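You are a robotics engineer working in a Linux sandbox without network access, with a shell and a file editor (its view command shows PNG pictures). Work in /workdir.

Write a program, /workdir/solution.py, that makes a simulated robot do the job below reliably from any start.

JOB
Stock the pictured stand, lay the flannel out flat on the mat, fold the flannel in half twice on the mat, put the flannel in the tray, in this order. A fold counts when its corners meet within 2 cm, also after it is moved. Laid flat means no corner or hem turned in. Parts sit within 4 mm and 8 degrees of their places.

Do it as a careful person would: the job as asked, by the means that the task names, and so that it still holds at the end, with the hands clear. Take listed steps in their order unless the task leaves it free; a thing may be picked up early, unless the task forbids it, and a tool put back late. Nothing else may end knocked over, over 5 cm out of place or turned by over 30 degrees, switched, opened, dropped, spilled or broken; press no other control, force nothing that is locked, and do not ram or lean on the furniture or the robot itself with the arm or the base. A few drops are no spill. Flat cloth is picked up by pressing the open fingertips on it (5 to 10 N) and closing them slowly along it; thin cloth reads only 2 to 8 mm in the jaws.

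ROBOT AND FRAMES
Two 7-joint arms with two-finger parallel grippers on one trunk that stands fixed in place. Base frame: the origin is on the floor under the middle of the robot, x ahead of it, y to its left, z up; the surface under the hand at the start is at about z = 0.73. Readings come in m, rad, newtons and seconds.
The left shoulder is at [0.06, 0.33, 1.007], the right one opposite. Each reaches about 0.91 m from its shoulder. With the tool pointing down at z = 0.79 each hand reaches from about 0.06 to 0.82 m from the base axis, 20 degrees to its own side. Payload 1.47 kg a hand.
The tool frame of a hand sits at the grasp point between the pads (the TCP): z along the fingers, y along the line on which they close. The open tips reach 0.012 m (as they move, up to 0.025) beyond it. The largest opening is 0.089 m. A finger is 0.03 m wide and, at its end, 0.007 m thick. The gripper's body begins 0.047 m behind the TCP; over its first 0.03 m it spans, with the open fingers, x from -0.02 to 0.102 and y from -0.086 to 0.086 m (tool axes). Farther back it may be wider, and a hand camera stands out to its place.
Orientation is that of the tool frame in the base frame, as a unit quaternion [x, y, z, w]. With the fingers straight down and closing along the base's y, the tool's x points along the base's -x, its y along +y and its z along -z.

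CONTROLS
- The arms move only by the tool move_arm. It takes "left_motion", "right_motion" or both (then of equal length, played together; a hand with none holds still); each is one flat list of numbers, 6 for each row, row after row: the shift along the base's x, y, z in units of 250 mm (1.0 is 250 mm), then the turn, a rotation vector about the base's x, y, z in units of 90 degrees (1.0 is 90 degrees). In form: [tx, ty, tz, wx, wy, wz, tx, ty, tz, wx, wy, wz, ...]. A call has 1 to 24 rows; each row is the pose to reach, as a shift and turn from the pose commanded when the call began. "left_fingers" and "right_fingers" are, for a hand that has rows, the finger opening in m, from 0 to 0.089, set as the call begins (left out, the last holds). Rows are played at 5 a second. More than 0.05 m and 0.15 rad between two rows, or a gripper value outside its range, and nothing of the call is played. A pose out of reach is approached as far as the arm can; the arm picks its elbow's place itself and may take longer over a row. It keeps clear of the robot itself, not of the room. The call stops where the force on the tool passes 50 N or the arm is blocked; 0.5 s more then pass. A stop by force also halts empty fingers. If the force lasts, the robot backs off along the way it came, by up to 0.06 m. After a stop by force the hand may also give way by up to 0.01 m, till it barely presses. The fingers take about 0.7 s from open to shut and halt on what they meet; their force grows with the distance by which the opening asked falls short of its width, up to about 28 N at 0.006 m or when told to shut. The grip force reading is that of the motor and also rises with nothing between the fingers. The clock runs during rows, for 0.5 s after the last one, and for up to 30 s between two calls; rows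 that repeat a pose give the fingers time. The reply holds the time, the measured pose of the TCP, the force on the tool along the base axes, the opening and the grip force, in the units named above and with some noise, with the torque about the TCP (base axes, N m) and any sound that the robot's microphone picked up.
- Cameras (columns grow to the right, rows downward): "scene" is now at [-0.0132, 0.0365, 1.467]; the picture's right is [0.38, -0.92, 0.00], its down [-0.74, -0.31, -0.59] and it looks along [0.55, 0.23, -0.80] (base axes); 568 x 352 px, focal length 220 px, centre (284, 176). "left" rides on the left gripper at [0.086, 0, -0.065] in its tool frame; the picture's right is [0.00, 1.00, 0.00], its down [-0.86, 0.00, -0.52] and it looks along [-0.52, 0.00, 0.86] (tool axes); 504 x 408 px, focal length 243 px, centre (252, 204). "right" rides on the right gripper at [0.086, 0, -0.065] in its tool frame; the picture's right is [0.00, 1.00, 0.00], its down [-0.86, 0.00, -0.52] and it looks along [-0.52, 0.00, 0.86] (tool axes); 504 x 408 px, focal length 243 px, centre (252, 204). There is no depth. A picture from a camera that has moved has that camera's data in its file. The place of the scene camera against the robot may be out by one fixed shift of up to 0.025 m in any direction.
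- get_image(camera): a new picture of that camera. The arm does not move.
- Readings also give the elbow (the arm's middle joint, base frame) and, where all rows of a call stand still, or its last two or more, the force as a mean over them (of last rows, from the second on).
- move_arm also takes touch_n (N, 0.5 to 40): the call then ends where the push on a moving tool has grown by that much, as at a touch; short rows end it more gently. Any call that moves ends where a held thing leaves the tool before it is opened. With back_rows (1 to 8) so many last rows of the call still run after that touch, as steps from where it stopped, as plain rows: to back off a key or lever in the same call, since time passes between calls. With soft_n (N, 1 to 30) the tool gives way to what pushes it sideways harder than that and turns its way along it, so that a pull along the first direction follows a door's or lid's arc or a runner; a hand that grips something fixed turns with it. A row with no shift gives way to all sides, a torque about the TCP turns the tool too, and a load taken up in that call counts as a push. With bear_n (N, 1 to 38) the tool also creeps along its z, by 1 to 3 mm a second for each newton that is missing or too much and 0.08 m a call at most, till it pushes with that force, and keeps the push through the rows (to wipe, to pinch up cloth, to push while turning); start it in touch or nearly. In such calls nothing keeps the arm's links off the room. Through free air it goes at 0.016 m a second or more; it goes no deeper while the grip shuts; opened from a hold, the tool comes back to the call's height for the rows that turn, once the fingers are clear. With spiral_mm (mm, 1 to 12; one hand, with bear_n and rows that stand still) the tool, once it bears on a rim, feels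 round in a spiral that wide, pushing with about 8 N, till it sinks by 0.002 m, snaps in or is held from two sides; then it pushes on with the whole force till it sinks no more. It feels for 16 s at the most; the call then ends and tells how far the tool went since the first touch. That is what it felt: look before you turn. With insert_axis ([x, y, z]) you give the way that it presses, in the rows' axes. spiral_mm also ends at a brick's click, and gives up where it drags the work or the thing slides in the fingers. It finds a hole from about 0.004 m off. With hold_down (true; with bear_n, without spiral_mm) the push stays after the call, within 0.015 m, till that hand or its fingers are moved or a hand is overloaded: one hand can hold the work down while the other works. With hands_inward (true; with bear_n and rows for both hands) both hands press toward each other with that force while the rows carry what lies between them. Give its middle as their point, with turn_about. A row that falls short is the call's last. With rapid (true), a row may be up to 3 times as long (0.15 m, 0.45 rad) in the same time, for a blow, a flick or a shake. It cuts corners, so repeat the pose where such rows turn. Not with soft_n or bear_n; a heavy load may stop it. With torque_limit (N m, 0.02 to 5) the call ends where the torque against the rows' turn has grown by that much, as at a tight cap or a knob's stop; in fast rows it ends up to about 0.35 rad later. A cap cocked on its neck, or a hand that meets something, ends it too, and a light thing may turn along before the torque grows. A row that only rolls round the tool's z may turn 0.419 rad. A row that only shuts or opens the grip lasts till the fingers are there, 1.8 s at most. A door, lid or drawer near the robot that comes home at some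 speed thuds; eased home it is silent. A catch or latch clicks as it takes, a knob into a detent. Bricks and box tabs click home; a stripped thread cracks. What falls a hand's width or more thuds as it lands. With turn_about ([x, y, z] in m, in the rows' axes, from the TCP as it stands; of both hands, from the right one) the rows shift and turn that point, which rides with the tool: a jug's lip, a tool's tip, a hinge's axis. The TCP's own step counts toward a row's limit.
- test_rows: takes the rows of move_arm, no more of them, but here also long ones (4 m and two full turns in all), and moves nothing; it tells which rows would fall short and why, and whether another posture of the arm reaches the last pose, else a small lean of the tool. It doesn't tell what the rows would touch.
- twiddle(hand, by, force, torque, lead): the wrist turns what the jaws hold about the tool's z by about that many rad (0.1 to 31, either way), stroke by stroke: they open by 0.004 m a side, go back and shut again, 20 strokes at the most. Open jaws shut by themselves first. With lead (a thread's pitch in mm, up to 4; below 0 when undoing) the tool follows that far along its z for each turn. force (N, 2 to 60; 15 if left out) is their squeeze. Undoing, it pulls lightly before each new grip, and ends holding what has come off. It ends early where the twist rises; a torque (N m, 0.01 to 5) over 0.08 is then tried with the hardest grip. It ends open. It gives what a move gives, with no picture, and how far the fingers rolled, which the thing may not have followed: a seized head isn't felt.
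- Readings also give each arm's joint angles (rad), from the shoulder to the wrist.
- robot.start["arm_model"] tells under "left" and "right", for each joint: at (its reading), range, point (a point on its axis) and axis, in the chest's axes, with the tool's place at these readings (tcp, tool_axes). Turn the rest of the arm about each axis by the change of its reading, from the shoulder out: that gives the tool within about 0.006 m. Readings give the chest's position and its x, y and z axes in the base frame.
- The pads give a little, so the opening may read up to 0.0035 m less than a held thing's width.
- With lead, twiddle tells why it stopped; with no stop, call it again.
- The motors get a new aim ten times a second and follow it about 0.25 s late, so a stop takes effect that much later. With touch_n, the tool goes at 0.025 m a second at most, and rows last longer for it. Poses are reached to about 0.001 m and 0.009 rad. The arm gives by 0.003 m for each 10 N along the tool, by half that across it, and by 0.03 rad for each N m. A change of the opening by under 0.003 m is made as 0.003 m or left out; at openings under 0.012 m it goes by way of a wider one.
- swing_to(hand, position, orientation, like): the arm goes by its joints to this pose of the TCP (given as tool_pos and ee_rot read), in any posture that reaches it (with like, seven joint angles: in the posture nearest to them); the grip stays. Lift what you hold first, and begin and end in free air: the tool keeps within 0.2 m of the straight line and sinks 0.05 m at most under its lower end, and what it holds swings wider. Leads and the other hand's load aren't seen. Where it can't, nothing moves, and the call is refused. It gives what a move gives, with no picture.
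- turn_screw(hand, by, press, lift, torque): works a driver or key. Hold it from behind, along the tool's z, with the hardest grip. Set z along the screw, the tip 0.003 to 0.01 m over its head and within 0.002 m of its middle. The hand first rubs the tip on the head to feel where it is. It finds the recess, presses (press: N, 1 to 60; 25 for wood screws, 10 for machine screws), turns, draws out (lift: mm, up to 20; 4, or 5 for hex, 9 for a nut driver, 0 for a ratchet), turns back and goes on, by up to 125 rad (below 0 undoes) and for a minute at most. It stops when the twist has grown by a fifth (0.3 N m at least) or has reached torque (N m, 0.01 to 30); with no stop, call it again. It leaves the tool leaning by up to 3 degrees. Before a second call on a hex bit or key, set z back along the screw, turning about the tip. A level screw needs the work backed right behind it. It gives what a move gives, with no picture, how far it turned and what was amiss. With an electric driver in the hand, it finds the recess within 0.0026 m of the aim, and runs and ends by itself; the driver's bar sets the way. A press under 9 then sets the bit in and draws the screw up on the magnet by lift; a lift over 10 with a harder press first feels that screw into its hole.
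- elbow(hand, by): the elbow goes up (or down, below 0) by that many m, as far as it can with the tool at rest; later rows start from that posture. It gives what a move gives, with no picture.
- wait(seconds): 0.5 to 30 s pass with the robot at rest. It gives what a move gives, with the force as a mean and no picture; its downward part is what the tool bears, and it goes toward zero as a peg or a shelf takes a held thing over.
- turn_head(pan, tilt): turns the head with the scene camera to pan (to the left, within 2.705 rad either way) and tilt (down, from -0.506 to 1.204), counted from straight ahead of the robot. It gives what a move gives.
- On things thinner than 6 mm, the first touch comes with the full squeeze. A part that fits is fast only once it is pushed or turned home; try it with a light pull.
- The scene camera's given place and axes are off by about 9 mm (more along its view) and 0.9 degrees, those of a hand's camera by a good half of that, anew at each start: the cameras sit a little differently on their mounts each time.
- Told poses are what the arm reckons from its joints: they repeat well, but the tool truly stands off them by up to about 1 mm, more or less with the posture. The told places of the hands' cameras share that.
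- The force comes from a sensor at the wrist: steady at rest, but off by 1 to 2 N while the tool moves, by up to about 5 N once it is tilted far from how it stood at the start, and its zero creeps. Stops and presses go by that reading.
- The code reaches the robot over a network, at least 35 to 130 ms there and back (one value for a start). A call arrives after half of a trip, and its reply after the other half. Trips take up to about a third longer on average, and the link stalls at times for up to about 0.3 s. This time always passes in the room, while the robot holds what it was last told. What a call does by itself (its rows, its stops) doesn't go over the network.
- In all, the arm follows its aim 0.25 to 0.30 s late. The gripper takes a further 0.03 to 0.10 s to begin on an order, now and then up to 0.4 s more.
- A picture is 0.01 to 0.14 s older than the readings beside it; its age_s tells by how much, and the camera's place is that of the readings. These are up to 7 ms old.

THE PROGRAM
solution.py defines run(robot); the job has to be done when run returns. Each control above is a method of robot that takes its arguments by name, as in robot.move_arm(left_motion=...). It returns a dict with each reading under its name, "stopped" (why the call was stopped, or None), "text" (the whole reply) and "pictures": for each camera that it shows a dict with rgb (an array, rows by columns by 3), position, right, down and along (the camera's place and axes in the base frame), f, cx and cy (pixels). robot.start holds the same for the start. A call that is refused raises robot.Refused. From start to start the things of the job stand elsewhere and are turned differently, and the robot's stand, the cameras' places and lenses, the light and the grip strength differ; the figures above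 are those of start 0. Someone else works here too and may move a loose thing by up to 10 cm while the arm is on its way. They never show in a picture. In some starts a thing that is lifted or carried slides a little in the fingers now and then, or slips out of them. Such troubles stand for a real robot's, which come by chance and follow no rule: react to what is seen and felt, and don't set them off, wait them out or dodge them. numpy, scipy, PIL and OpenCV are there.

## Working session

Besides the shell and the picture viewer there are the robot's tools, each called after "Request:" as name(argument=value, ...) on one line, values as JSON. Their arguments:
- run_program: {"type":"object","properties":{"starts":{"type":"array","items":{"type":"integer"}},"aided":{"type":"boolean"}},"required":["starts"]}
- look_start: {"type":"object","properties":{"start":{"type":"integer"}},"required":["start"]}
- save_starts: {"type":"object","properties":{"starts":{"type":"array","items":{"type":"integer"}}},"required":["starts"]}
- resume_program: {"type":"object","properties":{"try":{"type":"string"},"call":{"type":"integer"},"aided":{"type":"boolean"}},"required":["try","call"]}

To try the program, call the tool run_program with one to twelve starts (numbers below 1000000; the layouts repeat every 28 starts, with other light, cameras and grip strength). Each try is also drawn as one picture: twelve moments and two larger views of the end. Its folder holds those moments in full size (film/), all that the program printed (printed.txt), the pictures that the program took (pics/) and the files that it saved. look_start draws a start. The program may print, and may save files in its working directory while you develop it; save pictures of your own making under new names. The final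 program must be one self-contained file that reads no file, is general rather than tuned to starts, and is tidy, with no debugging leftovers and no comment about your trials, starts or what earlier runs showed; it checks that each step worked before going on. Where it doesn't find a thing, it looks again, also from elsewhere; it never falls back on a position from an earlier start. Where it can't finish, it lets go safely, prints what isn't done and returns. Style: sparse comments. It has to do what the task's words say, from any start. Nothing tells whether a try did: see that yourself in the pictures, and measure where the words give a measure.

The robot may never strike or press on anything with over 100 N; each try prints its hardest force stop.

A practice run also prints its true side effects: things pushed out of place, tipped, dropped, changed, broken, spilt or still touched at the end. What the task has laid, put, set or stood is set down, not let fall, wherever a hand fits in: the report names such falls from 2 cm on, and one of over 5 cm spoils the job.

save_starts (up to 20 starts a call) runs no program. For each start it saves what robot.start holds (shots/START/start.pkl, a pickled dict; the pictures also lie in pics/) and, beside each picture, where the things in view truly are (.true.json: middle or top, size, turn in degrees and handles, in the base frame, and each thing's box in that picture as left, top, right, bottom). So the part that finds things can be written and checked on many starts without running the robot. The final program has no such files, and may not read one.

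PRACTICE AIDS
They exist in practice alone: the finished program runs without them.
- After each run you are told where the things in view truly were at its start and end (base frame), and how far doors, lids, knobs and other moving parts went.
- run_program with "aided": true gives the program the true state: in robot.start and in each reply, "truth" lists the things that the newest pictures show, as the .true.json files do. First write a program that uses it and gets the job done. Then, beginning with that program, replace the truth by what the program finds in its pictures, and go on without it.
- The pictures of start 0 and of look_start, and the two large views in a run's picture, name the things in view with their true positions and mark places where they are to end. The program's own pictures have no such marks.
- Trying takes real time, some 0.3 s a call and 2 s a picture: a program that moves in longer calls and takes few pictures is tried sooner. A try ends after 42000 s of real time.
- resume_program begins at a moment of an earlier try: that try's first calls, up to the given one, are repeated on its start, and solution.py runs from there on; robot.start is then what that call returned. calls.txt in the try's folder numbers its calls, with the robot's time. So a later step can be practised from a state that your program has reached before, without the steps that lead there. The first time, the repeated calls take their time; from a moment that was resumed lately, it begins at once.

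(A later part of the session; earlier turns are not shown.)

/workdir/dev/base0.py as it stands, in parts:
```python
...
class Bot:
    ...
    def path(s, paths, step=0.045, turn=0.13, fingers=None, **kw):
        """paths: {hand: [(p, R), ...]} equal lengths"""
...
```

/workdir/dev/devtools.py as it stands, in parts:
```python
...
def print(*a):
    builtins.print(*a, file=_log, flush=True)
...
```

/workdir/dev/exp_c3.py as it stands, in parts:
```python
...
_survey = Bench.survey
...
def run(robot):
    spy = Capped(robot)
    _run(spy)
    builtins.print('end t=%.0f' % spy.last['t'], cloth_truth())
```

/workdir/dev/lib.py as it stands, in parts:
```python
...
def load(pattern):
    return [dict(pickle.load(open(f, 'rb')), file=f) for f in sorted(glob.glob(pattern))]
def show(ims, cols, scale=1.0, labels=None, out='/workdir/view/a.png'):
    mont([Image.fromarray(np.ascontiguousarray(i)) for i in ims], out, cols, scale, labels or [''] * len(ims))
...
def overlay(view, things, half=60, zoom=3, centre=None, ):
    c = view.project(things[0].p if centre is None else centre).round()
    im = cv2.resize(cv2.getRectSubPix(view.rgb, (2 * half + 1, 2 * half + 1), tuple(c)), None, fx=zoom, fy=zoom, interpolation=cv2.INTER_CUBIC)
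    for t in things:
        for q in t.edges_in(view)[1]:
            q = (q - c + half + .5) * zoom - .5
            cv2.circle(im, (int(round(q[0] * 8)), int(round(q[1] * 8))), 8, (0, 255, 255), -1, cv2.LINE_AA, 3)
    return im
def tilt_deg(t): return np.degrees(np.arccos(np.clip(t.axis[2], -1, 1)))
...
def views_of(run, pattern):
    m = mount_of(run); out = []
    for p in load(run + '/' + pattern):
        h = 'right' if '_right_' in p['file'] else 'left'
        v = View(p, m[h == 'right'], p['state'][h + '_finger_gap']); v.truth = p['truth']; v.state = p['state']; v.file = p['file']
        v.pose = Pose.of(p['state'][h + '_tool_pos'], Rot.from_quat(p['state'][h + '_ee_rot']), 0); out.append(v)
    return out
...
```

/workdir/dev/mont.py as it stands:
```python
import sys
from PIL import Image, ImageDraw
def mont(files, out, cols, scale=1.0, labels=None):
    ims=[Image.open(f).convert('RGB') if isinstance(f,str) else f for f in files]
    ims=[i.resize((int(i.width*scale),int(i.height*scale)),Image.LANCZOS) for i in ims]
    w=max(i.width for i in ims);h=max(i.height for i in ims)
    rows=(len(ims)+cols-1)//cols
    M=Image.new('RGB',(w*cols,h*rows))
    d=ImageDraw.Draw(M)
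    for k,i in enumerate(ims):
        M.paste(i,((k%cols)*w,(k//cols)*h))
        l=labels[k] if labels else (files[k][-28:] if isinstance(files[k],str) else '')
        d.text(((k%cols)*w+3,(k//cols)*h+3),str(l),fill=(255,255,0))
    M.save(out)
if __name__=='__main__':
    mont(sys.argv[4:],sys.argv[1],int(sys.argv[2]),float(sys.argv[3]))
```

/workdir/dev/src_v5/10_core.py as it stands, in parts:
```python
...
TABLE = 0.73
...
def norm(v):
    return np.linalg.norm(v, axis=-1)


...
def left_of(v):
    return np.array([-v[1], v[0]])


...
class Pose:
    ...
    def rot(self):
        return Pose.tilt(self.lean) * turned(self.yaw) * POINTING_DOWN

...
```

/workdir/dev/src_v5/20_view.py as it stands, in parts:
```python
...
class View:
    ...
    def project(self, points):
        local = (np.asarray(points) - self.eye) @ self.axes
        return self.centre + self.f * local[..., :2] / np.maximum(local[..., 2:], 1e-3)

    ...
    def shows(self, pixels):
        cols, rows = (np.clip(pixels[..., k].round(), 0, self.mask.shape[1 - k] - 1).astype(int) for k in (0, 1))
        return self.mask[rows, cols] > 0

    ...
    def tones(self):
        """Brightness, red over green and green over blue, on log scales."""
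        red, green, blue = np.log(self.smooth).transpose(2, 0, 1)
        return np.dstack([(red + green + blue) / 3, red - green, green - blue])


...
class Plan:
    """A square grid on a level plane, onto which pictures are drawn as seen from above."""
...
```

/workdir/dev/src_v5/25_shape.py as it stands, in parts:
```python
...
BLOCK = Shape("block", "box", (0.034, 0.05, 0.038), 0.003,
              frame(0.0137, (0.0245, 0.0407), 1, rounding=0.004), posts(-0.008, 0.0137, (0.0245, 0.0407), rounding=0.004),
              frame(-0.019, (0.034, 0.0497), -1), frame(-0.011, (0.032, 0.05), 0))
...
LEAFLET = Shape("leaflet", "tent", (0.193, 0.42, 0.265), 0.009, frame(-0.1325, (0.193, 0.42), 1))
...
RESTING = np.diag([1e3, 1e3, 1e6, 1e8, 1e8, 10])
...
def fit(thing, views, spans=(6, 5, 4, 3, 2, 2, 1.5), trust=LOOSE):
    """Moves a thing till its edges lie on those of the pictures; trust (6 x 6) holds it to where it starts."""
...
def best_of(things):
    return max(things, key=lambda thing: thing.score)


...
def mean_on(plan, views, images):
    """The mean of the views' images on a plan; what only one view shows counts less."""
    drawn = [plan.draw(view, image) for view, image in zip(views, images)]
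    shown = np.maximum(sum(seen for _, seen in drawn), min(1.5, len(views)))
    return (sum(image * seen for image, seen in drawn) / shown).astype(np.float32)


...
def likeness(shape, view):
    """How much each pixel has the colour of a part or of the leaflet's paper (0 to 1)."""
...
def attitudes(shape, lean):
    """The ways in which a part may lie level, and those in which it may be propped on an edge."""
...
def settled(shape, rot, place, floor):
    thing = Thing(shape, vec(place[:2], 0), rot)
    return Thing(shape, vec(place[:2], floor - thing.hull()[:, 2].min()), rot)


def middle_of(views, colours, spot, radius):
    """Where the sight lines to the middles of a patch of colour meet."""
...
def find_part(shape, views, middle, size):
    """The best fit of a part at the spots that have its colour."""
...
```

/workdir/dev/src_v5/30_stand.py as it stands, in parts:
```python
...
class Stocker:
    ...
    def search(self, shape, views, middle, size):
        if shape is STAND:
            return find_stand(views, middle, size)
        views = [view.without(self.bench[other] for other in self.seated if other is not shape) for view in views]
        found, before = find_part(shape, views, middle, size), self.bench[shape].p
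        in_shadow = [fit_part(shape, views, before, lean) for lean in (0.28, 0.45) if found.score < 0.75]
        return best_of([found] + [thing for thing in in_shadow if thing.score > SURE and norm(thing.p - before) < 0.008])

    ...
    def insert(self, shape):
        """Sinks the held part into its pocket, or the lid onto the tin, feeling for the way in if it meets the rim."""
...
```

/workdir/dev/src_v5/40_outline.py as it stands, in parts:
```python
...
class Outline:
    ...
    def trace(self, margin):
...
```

View /workdir/view/a.png

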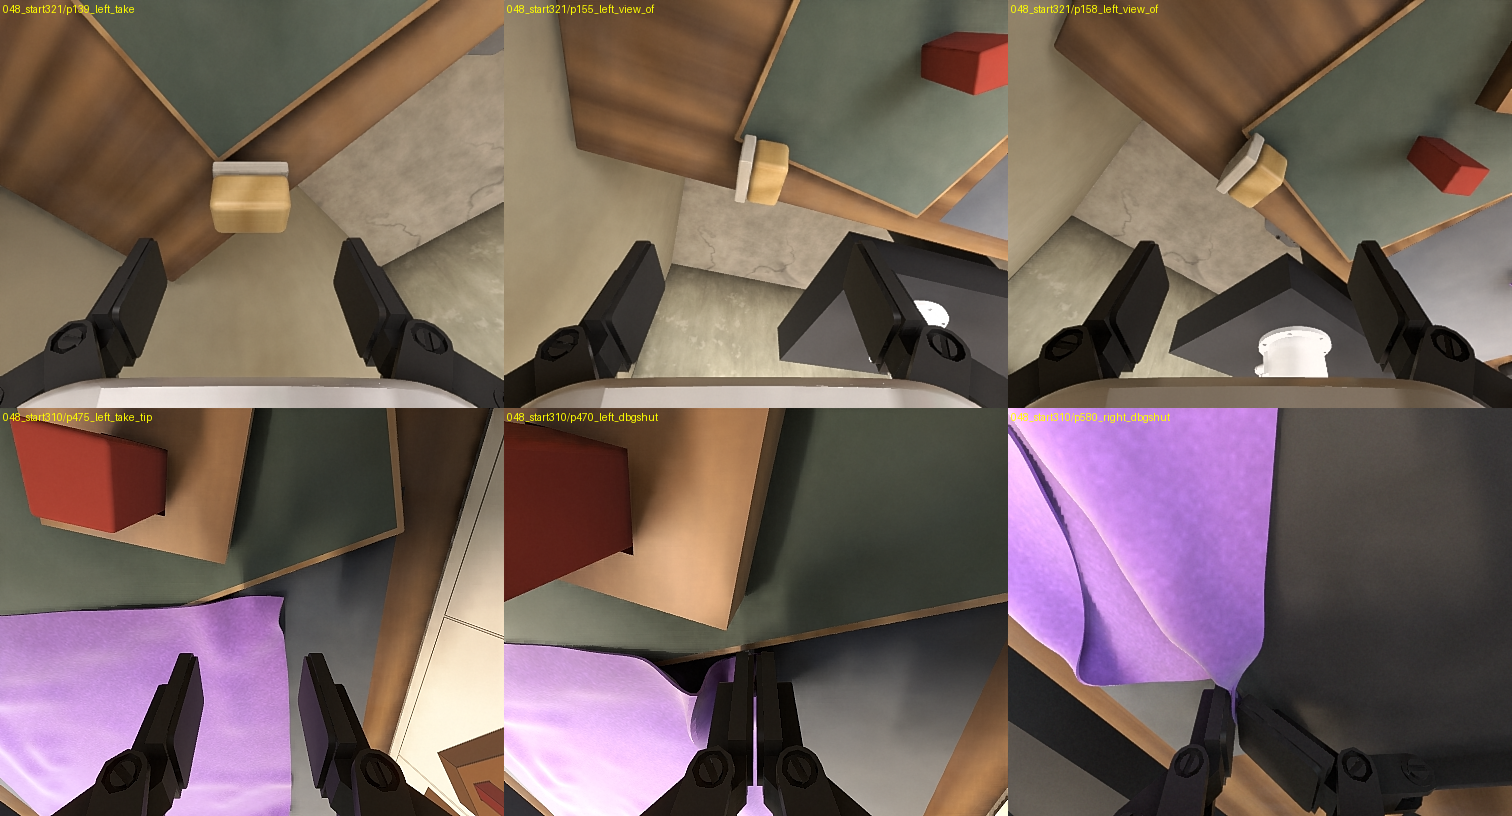

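```bash
cd /workdir; cat > dev/t_block.py <<'E'
import sys; sys.path.insert(0,'/workdir/dev')
from lib import *
vs=[v for v in views_of('runs/048_start321','p*_left_view_of.pkl') if 150<int(v.file.split('/p')[-1][:3])<245]
print(vs[0].truth['buffing block'])
T=vs[0].truth['buffing block']; c=np.array(T['centre'])
ims=[]
for pair in (vs[0:2],vs[5:7],vs[10:12]):
    t0=time.time(); f=find_part(BLOCK,pair,c,0.34); print('find',f.score,tilt_deg(f),(f.p-c)*1000,time.time()-t0)
    colours=[likeness(BLOCK,v) for v in pair]; spot=middle_of(pair,colours,c,0.036); print('spot',(spot-c)*1000)
    level,propped=attitudes(BLOCK,0.45)
    fl=[fit(settled(BLOCK,rot,spot,TABLE),pair,(8,6,4,3,2),RESTING) for rot in level]
    fl.sort(key=lambda t:-t.score); print([(round(t.score,2),round(tilt_deg(t)),((t.p-c)*1000).round().tolist()) for t in fl[:4]])
    fr=[fit(t,pair,(6,4,3,2,2,1.5)) for t in fl if 80<tilt_deg(t)<100]; b=best_of(fr); print('free',b.score,tilt_deg(b),(b.p-c)*1000, b.axis, b.rot.apply([1,0,0]))
    ims+=[overlay(v,[b],45,4) for v in pair]
show(ims,6,0.7)
E
python3 dev/t_block.py
```

```text
{'name': 'buffing block', 'centre': [0.256, 0.629, 0.754], 'size': [0.034, 0.05, 0.038], 'yaw': 176.0, 'tilt': 87, 'foot_top_z': [0.73, 0.778]}
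find 0.7010042936770426 89.21159256623422 [12.2154  2.3739 17.166 ] 1.6082792282104492
spot [ -3.0286 -10.3985   0.2144]
[(np.float64(0.45), 90, [-2.0, -9.0, -8.0]), (np.float64(0.44), 90, [-2.0, -9.0, -7.0]), (np.float64(0.43), 90, [2.0, -7.0, 1.0]), (np.float64(0.43), 90, [-1.0, -9.0, 1.0])]
free 0.629188235250992 74.94626576278014 [ -6.5831  -9.195  -20.0513] [0.9472 0.1879 0.2597] [-0.1684  0.9811 -0.0957]
find 0.5424079056355331 6.517822313234003e-05 [-1.1206 -3.1006 -5.4776] 1.0271470546722412
spot [ 2.1725 -7.7553 14.0379]
[(np.float64(0.54), 0, [-1.0, -3.0, -5.0]), (np.float64(0.43), 90, [-1.0, -4.0, -7.0]), (np.float64(0.42), 90, [-0.0, -6.0, -6.0]), (np.float64(0.42), 90, [4.0, -6.0, 1.0])]
free 0.6788420885114806 88.02746299222645 [ 0.2449 -1.2627 -0.1811] [ 0.159  -0.9867  0.0344] [ 0.2229  0.0019 -0.9748]
find 0.8668071509292583 86.91332424311116 [ 0.1025 -0.9266 -0.6298] 1.0587713718414307
spot [ 2.9355 -8.7781 15.092 ]
[(np.float64(0.57), 0, [-1.0, -2.0, -6.0]), (np.float64(0.55), 0, [-1.0, -3.0, -6.0]), (np.float64(0.48), 90, [-1.0, -5.0, -6.0]), (np.float64(0.46), 180, [4.0, -6.0, -5.0])]
free 0.8697409597489891 87.0220865412312 [ 0.101  -0.9337 -0.6644] [ 0.1257 -0.9907  0.052 ] [ 0.2894 -0.0135 -0.9571]
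```

```bash
cd /workdir; cat > dev/f3.py <<'E'
"""f3.py run...: place of the second fold's pinches against the true middles of both layers"""
import sys,re,glob,pickle,numpy as np
sys.path.insert(0,'/workdir/dev')
from lib import *
def own(l): return np.array([[int(x) for x in c.split(',')] for c in re.search(r'own ((?:-?\d+,-?\d+,-?\d+ ?){4})',l).group(1).split()])
ims=[];lab=[]
for r in sys.argv[1:]:
    L=open('/workdir/runs/%s/log.txt'%r).read().split('\n'); last=before=flat=None; g=[]; nl=0; idx=None
    shuts=sorted(glob.glob('/workdir/runs/%s/p*_left_dbgshut.pkl'%r))
    for l in L:
        if l.startswith('outline') and 'own' in l: last=own(l)
        if l.startswith('pinch'):
            g.append(l.split()[2][2]+','.join('%.1f'%(1000*float(x)) for x in re.findall(r'0\.\d+',l)))
            if 'left' in l and 'True' in l:
                idx=nl if idx is None else idx; nl+=1
        if l.startswith('plan'): marks=np.array([[float(x) for x in m.split(',')] for m in re.findall(r'\(array\(\[(.*?)\]\)',l)])*1000; yaws=re.findall(r'float64\((-?[\d.]+)\)\)[],]',l)
        if l.startswith('STEP'):
            if 'once' in l: flat=before
            if 'again' in l and g and r[-3:]!='283':
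                o=np.argsort(flat[:,1]); T=sorted(o[:2],key=lambda k:flat[k,0]); B=sorted(o[2:],key=lambda k:flat[k,0])
                u=(before[T[1]]+before[B[1]]-before[T[0]]-before[B[0]])[:2]; u=u/np.linalg.norm(u); w=left_of(u)
                e=lambda P,d:(marks[1]-before[P,:2].mean(0))@d
                print(r[-3:],'along T %+.0f B %+.0f  inside T %+.0f B %+.0f'%(e(T,u),e(B,u),e(T,w),e(B,w)),'line skew %+.0f'%((marks[0]-marks[1])@u),'span %.0f'%norm(marks[0]-marks[1]),g[:2],yaws[-2:])
                im=pickle.load(open(shuts[idx],'rb'))['rgb'][150:310,170:334].astype(np.float32)/255
                ims.append((np.clip(im*1.3,0,1)**.6*255).astype(np.uint8)); lab.append(r[-3:]+' '+' '.join(g[:2]))
            before=last; g=[]; idx=None
show(ims,6,1.6,lab)
E
python3 dev/f3.py $(ls runs | grep -E '^(045|048)_')
```

```text
280 along T -1 B +6  inside T -5 B -7 line skew -1 span 170 ['l2.2', 'r2.2'] ['-1.57', '-4.71']
287 along T -1 B -2  inside T -4 B -6 line skew -1 span 170 ['l3.6', 'r6.8'] ['-1.57', '-4.71']
294 along T +2 B -2  inside T -4 B -7 line skew +1 span 169 ['l4.4', 'r4.7'] ['-1.58', '-4.72']
298 along T +1 B -0  inside T -5 B -6 line skew +0 span 170 ['l4.0', 'r6.0'] ['-1.58', '-4.72']
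301 along T -3 B +2  inside T -4 B -3 line skew -0 span 170 ['l3.6', 'r6.0'] ['-1.57', '-4.71']
304 along T -1 B +3  inside T -4 B -6 line skew -1 span 171 ['l3.6', 'r2.4'] ['-1.56', '-4.7']
318 along T +9 B +1  inside T -6 B -8 line skew +2 span 168 ['l3.2', 'r4.4'] ['-1.57', '-4.72']
319 along T +11 B -1  inside T -7 B -11 line skew +1 span 167 ['l4.0', 'r4.0'] ['-1.58', '-4.72']
320 along T +3 B -2  inside T -6 B -17 line skew -3 span 170 ['l4.0', 'r4.0'] ['-1.58', '-4.72']
321 along T -1 B +6  inside T -4 B -6 line skew -1 span 169 ['l3.5', 'r2.4'] ['-1.57', '-4.71']
324 along T +8 B +0  inside T -8 B -4 line skew +1 span 168 ['l4.0', 'r4.4'] ['-1.57', '-4.72']
325 along T +8 B +3  inside T -17 B -12 line skew -1 span 167 ['l2.7', 'r3.3'] ['-1.5', '-4.64']
330 along T +2 B +4  inside T -3 B -5 line skew +1 span 169 ['l4.0', 'r4.0'] ['-1.57', '-4.71']
331 along T -2 B +10  inside T -6 B -13 line skew -4 span 169 ['l2.4', 'r2.4'] ['-1.53', '-4.67']
331 along T +2 B +4  inside T -6 B -7 line skew -0 span 170 ['l4.0', 'r6.7'] ['-1.57', '-4.71']
335 along T +8 B -3  inside T -5 B -12 line skew +5 span 168 ['l3.1', 'r4.0'] ['-1.57', '-4.71']
```

View /workdir/view/a.png

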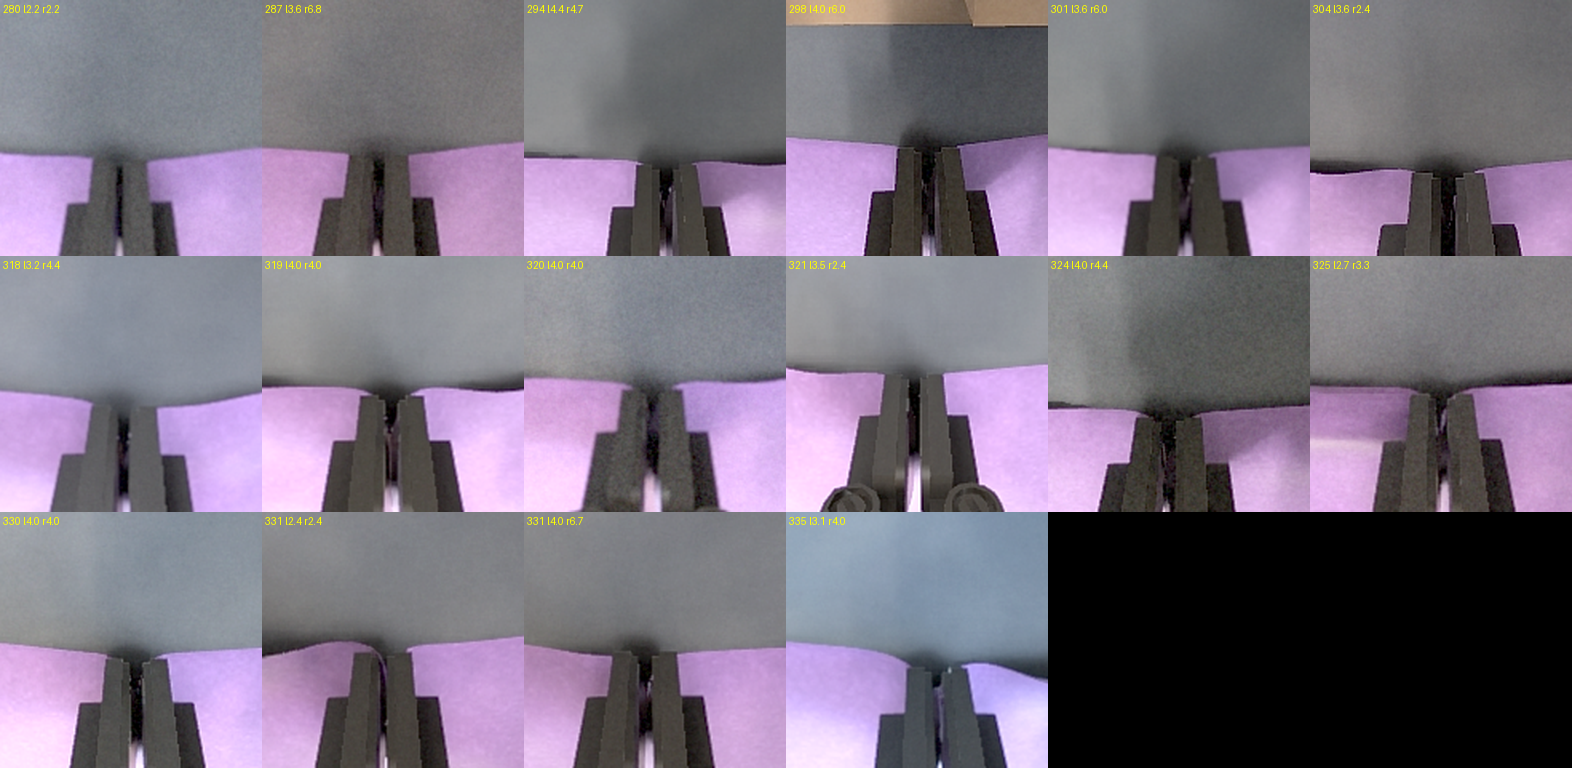

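```bash
cd /workdir; python3 - <<'E'
import re,glob,os
r='runs/048_start331'
mt={int(os.path.basename(f)[1:4]):os.path.getmtime(f) for f in glob.glob(r+'/p*.pkl')}
t0=None;last=None;lr=None
for l in open(r+'/trace.txt'):
    n=int(l.split()[0]); m=re.search(r't=([\d.]+)',l)
    if m:
        t=float(m.group(1))
        if 396<t<520: print(n,l.split()[1][:28],'%.1f'%(t-last),re.search(r'\{.*?\}',l).group(0)[:50].replace("'",'').replace('_fingers',''),end=' ; ')
        last=t
    if n in mt:
        if 396<last<520: print('[real %.0f]'%(mt[n]-lr))
        lr=mt[n]
E
cat dev/t_choose.py
```

```text
296 travel<view_of<run 1.8 {left: 0.089} ; [real 4]
299 travel<hover<take_tip 4.5 {left: 0.044} ; [real 9]
301 press<take_tip<take_hem 1.9 {} ; 302 <genexpr><bear<press 2.0 {bear_n: 6} ; 303 close<take_tip<take_hem 0.8 {left: 0.036, bear_n: 6} ; 304 close<take_tip<take_hem 1.3 {left: 0.027999999999999997, bear_n: 6 ; 305 close<take_tip<take_hem 1.4 {left: 0.019999999999999997, bear_n: 6 ; 306 close<take_tip<take_hem 1.3 {left: 0.012, bear_n: 6} ; 307 close<take_tip<take_hem 5.6 {left: 0.0} ; [real 71]
309 close<take_tip<take_hem 1.5 {} ; 311 travel<hover<take_tip 5.6 {right: 0.044} ; 312 travel<hover<take_tip 1.5 {} ; [real 41]
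314 press<take_tip<take_hem 1.8 {} ; 315 <genexpr><bear<press 2.0 {bear_n: 6} ; 316 close<take_tip<take_hem 0.8 {right: 0.036, bear_n: 6} ; 317 close<take_tip<take_hem 1.4 {right: 0.027999999999999997, bear_n:  ; 318 close<take_tip<take_hem 1.4 {right: 0.019999999999999997, bear_n:  ; 319 close<take_tip<take_hem 0.7 {right: 0.012, bear_n: 6} ; 320 close<take_tip<take_hem 5.7 {right: 0.0} ; [real 88]
322 close<take_tip<take_hem 1.4 {} ; 323 carry<lay<spread 3.6 {} ; 324 carry<lay<spread 1.2 {touch_n: 4} ; 325 carry<lay<spread 3.1 {} ; [real 74]
[real 1]
328 carry<lay<spread 5.5 {} ; 329 release<lay<spread 1.4 {left: 0.028, right: 0.028} ; 330 carry<release<lay 3.2 {} ; 331 carry<release<lay 1.8 {} ; 333 travel<park<run 5.5 {} ; 334 travel<park<run 1.6 {} ; 336 travel<view_of<run 3.0 {left: 0.089} ; [real 90]
339 travel<park<take_both 3.8 {} ; 341 travel<hover<take_both 4.1 {right: 0.036} ; 343 travel<hover<take_both 4.0 {left: 0.036} ; [real 25]
[real 1]
346 press<take_sheet<take_both 1.9 {} ; 347 <genexpr><bear<press 2.0 {bear_n: 6} ; 348 close<take_sheet<take_both 1.0 {left: 0.027999999999999997, right_fing ; 349 close<take_sheet<take_both 1.0 {left: 0.02, right: 0.02, bea ; 350 close<take_sheet<take_both 1.0 {left: 0.012, right: 0.012, b ; 351 close<take_sheet<take_both 5.6 {left: 0.0, right: 0.0} ; [real 64]
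[real 1]
354 close<take_sheet<take_both 1.5 {} ; 355 carry<take_up<fold 4.5 {} ; [real 40]
[real 1]
358 carry<lay_down<fold 1.7 {} ; 359 carry<lay_down<fold 3.8 {} ; [real 31]
[real 1]
362 release<lay_down<fold 1.7 {left: 0.028, right: 0.028} ; 363 carry<release<lay_down 1.6 {} ; 365 travel<park<run 4.3 {} ; 367 travel<view_of<run 4.2 {left: 0.089} ; [real 27]
import sys; sys.path.insert(0,'/workdir/dev')
from t_cloth import *
import builtins
def bench_at(run, upto):
    T = layout(int(run.split('start')[1]))
    for f in sorted(glob.glob(run + '/p*.pkl')):
        if f <= upto: T.update(pickle.load(open(f, 'rb'))['truth'])
    b = bench_of(int(run.split('start')[1])); b.wall = b[MAT].p[1] + .6
    tr = T['tray']; b.note(Thing(TRAY, vec(tr.get('centre', tr.get('top'))[:2], .741), turned(np.radians(tr['yaw']))))
    if 'leaflet' in T: L = th(LEAFLET, T['leaflet'], 90); b.note(Thing(LEAFLET, L.p, turned(wrap(L.yaw, 0, PI))))
    b.note(th(STAND, T['polishing stand']))
    return b
if __name__ == '__main__':
  for run in sys.argv[1:]:
    run = '/workdir/runs/' + run; print('==', run)
    for v in views_of(run, 'p*view_of.pkl'):
        if 'look' in v.file: continue
        by = pickle.load(open(v.file, 'rb'))['by']
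        if by[1] not in ('run', '_run'): continue
        b = bench_at(run, v.file); f = Folder(b); o = Outline(v, b[MAT].p[:2], .9, .002)
        if not o.whole: continue
        logs = []; f.fold.__func__.__globals__['dbg'] = lambda *a: logs.append(a)
        f.take_both = lambda *a: False
        if o.unevenness() < .016:
            f.first_fold(o); print(v.file[-24:], 'fold', logs[-1][1], logs[-1][3], 'leaflet front %.3f' % b[LEAFLET].point([-.0965, 0, 0])[0])
        elif abs(o.area / SIDE ** 2 - .52) > .02:
            f.choose(o, f.spot(PI, SIDE, SIDE, .08)); print(v.file[-24:], '%.2f' % (o.area / SIDE ** 2), logs[-1][0], logs[-1][1] and [(p[0], p[1].round(2).tolist(), float(p[2])) for p in logs[-1][1]])
```

```bash
cd /workdir; python3 - <<'E'
import sys; sys.path.insert(0,'dev')
from lib import *
vs=[v for v in views_of('runs/048_start333','p*_left_view_of.pkl') if int(v.file.split('/p')[-1][:3])>230]
pick=[vs[k] for k in (0,1,2,4,7,10,14,-1)]
show([v.rgb for v in pick],4,0.8,[v.file[-24:] for v in pick])
E
grep -E "^(spot|draw)" runs/048_start333/log.txt | head -8 | cut -c1-200; head -9 runs/048_start333/log.txt | cut -c1-100; grep -E "^(pushes|pushed|leaflet)" runs/048_start333/log.txt | cut -c1-250
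```

```text
spot [-0.0141  0.0286] Spot(middle=array([0.436 , 0.2235]), way=array([-0.9988,  0.05  ]), run_up=0.08)
draw left [0.4805 0.2931] [0.4739 0.3357] c3[-6, 1, 7]
spot [-0.0141  0.0286] Spot(middle=array([0.436 , 0.2235]), way=array([-0.9988,  0.05  ]), run_up=0.08)
draw left [0.5398 0.1605] [0.5461 0.0763] c2[23, 27, 1]
spot [-0.0141  0.0286] Spot(middle=array([0.436 , 0.2235]), way=array([-0.9988,  0.05  ]), run_up=0.08)
draw left [0.5421 0.3406] [0.4893 0.3648] c3[-4, -6, 14]
spot [-0.0141  0.0286] Spot(middle=array([0.436 , 0.2235]), way=array([-0.9988,  0.05  ]), run_up=0.08)
draw left [0.6201 0.1395] [0.5974 0.0646] c2[-10, 36, 1]
leaflet 0.38 [[-499.5   32.    -0.5] t0.0/0 y-4.0]
mat 0.68 [[ 0.  -0.2 -0. ] t0.0/0 y-0.0]
board 0.63 [[ 1.  -0.4 -0. ] t0.0/0 y-0.2]
tray 0.66 [[-3.6 -1.6 -0. ] t0.0/0 y0.2]
stand 0.97 [[-0.1 -0.2 -0.6] t0.0/0 y0.3]
tin 0.84 [[ 0.4 -0.5  0.1] t0.0/0]
lid 0.85 [[-0.   0.2 -0.7] t19.2/19]
block 0.81 [[-0.9 -2.5 -1.8] t7.0/0 y-0.5]
rouge 0.88 [[-0.4 -0.1 -0.8] t0.0/0 y0.6] 
leaflet 0.38 [[-499.5   32.    -0.5] t0.0/0 y-4.0]
pushes [(array([0.1814, 0.31  , 0.785 ]), -5.883185307179586, array([0.2, 0. ])), (array([0.1829, 0.05  , 0.785 ]), 6.661338147750939e-16, array([0.2, 0. ]))]
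```

```bash
cd /workdir; python3 - <<'E'
import sys; sys.path.insert(0,'dev')
from lib import *
vs=views_of('runs/048_start333','p*_survey.pkl')
print(vs[0].truth.get('leaflet'))
pl=Plan((0.62,0.2),1.0,0.005)
paper=mean_on(pl,vs,[likeness(LEAFLET,v) for v in vs])
ims=[cv2.resize(np.dstack([paper*255]*3).astype(np.uint8),(408,408))]+[v.rgb for v in vs[:3]]+[np.dstack([likeness(LEAFLET,v)*255]*3).astype(np.uint8) for v in vs[:2]]
show(ims,3,0.9)
for v in vs[:2]:
    t=[x.truth['leaflet'] for x in vs if 'leaflet' in x.truth][0]
    c=np.array(t['centre']); q=v.project(c+[-.07,-.1,-.08]).round().astype(int)
    if v.shows(q): print(v.tones[q[1]-3:q[1]+3,q[0]-3:q[0]+3].mean((0,1)), np.median(v.tones[...,0]))
E
grep -h "^leaflet" runs/04[58]*/log.txt runs/035*/log.txt | cut -c1-70 | sort | head -70 | awk '{printf "%s | ", $0} END{print ""}' | sed 's/leaflet //g; s/ t0.0\/0//g'; cat src/20_view.py | sed -n 1,75p
```

```text
{'name': 'leaflet', 'centre': [0.808, 0.148, 0.863], 'size': [0.42, 0.193, 0.265], 'yaw': -86.0, 'tilt': 0, 'foot_top_z': [0.73, 0.995]}
[3.9507 0.195  0.3666] 4.5840116
[ 3.778  -0.0528  0.4686] 4.5364695
0.38 [[-499.5   32.    -0.5] y-4.0] | 0.45 [[ 5.3 -1.3 -0.5] y0.1] | 0.5237448 [[ -5.3 -24.9  -0.5] y-0.8] [0.7737 0.2871 0. | 0.5499236 [[ -2.5 -18.8  -0.5] y-1.7] [0.7435 0.0822 0. | 0.55844307 [[  53.8 -129.6   -0.5] y0.1] [ 0.7458 -0.01 | 0.58 [[ 8.4 -3.9 -0.5] y1.0] | 0.583615 [[   0.5 -110.9   -0.5] y-1.7] [0.8365 0.0771  | 0.6175886 [[ -8.9 -95.7  -0.5] y-0.2] [ 0.7961 -0.0087  | 0.63554806 [[-4.2 -9.2 -0.5] y0.1] [0.8378 0.1588 0.862 | 0.64 [[ 4.7 -4.9 -0.5] y-0.8] | 0.64141524 [[-3.2 -3.8 -0.5] y-1.1] [0.7478 0.1312 0.86 | 0.6527127 [[-5.5 -2.8 -0.5] y-1.7] [0.7735 0.2372 0.862 | 0.6558123 [[ 71.1 -85.7  -0.5] y-0.2] [0.8461 0.0163 0. | 0.66211843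 [[-2.3 -8.9 -0.5] y-0.8] [0.7987 0.1671 0.86 | 0.66576636 [[-3.3 -5.1 -0.5] y-1.2] [0.7237 0.0829 0.86 | 0.6665767 [[  60.1 -124.7   -0.5] y-0.2] [ 0.7761 -0.02 | 0.6674901 [[  73.5 -119.    -0.5] y-2.0] [0.8065 0.07   | 0.6723758 [[  2.7 -12.1  -0.5] y-1.2] [0.7087 0.1129 0. | 0.67728025 [[  96.7 -126.1   -0.5] y-2.2] [0.8887 0.022 | 0.68  | 0.68854386 [[-0.5 10.1 -0.5] y-1.7] [0.7265 0.2671 0.86 | 0.68903273 [[ -2.7 -22.4  -0.5] y-0.6] [0.7933 0.0906 0 | 0.6915305 [[ -5.9 -14.4  -0.5] y-1.2] [0.7981 0.1166 0. | 0.69204986 [[-2.3 -8.9 -0.5] y-0.8] [0.7987 0.1671 0.86 | 0.6965159 [[ -7.7 -20.6  -0.5] y-1.4] [0.7533 0.0094 0. | 0.7361743 [[ 0.1  5.3 -0.5] y-0.2] [0.7161 0.1063 0.862 | 0.74381596 [[-0.3  0.1 -0.5] y-0.8] [0.7787 0.3121 0.86 | 0.7488146 [[-1.2  5.4 -0.5] y0.1] [0.6908 0.1234 0.8625 | 0.74899465 [[ -2.9 -18.7  -0.5] y-0.2] [0.8411 0.1513 0 | 0.7507858 [[  3.8 -19.4  -0.5] y-1.1] [0.7608 0.1166 0. | 0.75190544 [[  1.8 -16.4  -0.5] y-1.1] [0.7758 0.0816 0 | 0.76 [[ 3.8 10.4 -0.5] y0.1] | 0.7642347 [[ -3.2 -20.6  -0.5] y-0.9] [0.8408 0.1484 0. | 0.7734183 [[-0.5 -3.9 -0.5] y-1.7] [0.7565 0.2521 0.862 | 0.77346843 [[-1.5 -7.9 -0.5] y-1.7] [0.7465 0.0921 0.86 | 0.78  | 0.78 [[-0.9 -0.1 -0.5] y0.5] | 0.78 [[-2.2 -7.2 -0.5] y0.1] | 0.80 [[ 2.1  5.6 -0.5] y-0.2] | 0.8097269 [[-0.5 -4.9 -0.5] y0.3] [0.7265 0.1121 0.8625 | 0.81 [[ 0.5 -4.  -0.5] y0.4] | 0.81958866 [[ 10.4 -26.9  -0.5] y0.0] [0.9244 0.1601 0. | 0.82 [[ 4.5 -2.  -0.5] y0.0] | 0.83 [[ 3.8 -2.6 -0.5] y0.1] | 0.83 [[ 6.  -8.3 -0.5] y-0.5] | 0.83 [[ 8.5 -6.1 -0.5] y-0.3] | 0.84 [[ 0.1 -4.7 -0.5] y-0.2] | 0.84 [[-0.2 -3.2 -0.5] y-0.8] | 0.85 [[ 2.  -6.3 -0.5] y1.3] | 0.85 [[ 3.9 -0.3 -0.5] y0.7] | 0.85 [[ 4.7  5.1 -0.5] y-0.8] | 0.86  | 0.86 [[ 0.3 -0.6 -0.5] y-0.4] | 0.86 [[ 3.7  4.1 -0.5] y-0.8] | 0.86 [[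 4.5 -2.  -0.5] y0.0] | 0.86 [[-0.2 -0.2 -0.5] y-0.8] | 0.87 [[ 2.  -4.3 -0.5] y0.5] | 0.87 [[ 3.7 -0.9 -0.5] y-0.8] | 0.87 [[ 5.1  5.3 -0.5] y-0.2] | 0.88 [[ 1.   2.7 -0.5] y0.5] | 0.88 [[ 1.5  2.  -0.5] y0.4] | 0.89 [[ 1.   0.3 -0.5] y0.7] | 0.89 [[ 2.7 -3.9 -0.5] y-0.8] | 0.89 [[ 3.8  5.4 -0.5] y0.1] | 0.89 [[ 4.3  7.2 -0.5] y0.6] | 0.89 [[-0.   4.3 -0.5] y-0.3] | 0.92 [[ 2.7  1.1 -0.5] y-0.8] | 
# ---------------------------------------------------------------- pictures

class View:
    """A picture with its camera; mount corrects the told camera (shift and turn in its own axes)."""

    def __init__(self, picture, mount, gap=OPEN):
        self.picture, self.rgb, self.gap = picture, picture["rgb"], gap
        told = np.column_stack([picture["right"], picture["down"], picture["along"]])
        self.eye = picture["position"] + told @ mount[:3]
        self.axes = told @ Rot.from_rotvec(mount[3:]).as_matrix()
        self.f, self.centre = picture["f"], np.array([picture["cx"], picture["cy"]]) - 0.5

    def project(self, points):
        local = (np.asarray(points) - self.eye) @ self.axes
        return self.centre + self.f * local[..., :2] / np.maximum(local[..., 2:], 1e-3)

    def rays(self, pixels):
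        flat = (np.asarray(pixels, float) - self.centre) / self.f
        return np.concatenate([flat, np.ones(flat.shape[:-1] + (1,))], -1) @ self.axes.T

    def on_plane(self, pixels, z):
        rays = self.rays(pixels)
        return self.eye + rays * (z - self.eye[2]) / np.minimum(rays[..., 2:], -1e-3)

    def blank(self, outlines=()):
        """A mask of the picture without its border and without the hulls of these sets of pixels."""
        mask = np.pad(np.ones(np.subtract(self.rgb.shape[:2], 6), np.uint8), 3)
        for pixels in outlines:
            hull = cv2.convexHull(np.clip(pixels, -2000, 2000).round().astype(np.int32))
            cv2.polylines(cv2.fillConvexPoly(mask, hull, 0), [hull], True, 0, 5)
        return mask

    @cached_property
    def mask(self):
        """The pixels that the hand's own fingers leave free."""
        fingers = [(finger_points(self.gap - 0.003, side, tip_reach(self.gap) - 0.002) - CAMERA_MOUNT) @ CAMERA_AXES for side in (-1, 1)]
        mask = self.blank(self.centre + self.f * local[:, :2] / local[:, 2:] for local in fingers)
        mask[int(self.centre[1] + 0.72 * self.f):] = 0
        return mask

    def masked(self, mask):
        view = copy.copy(self)
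        view.mask = mask
        return view

    def without(self, things):
        return self.masked(self.mask & self.blank(self.project(thing.hull()) for thing in things))

    def shows(self, pixels):
        cols, rows = (np.clip(pixels[..., k].round(), 0, self.mask.shape[1 - k] - 1).astype(int) for k in (0, 1))
        return self.mask[rows, cols] > 0

    @cached_property
    def smooth(self):
        return cv2.GaussianBlur(self.rgb.astype(np.float32), (0, 0), 0.6) + 12

    @cached_property
    def tones(self):
        """Brightness, red over green and green over blue, on log scales."""
        red, green, blue = np.log(self.smooth).transpose(2, 0, 1)
        return np.dstack([(red + green + blue) / 3, red - green, green - blue])


def sample(image, pixels):
    pixels = pixels.astype(np.float32)
    return cv2.remap(image, pixels[..., 0], pixels[..., 1], cv2.INTER_LINEAR, borderMode=cv2.BORDER_REPLICATE)


class Plan:
    """A square grid on a level plane, onto which pictures are drawn as seen from above."""

    def __init__(self, middle, size, cell, z=TABLE):
        self.count, self.cell, self.z = int(size / cell), cell, z
        self.corner = np.asarray(middle)[:2] + size / 2
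        self.places = self.place(np.indices((self.count, self.count))[::-1].transpose(1, 2, 0))
```

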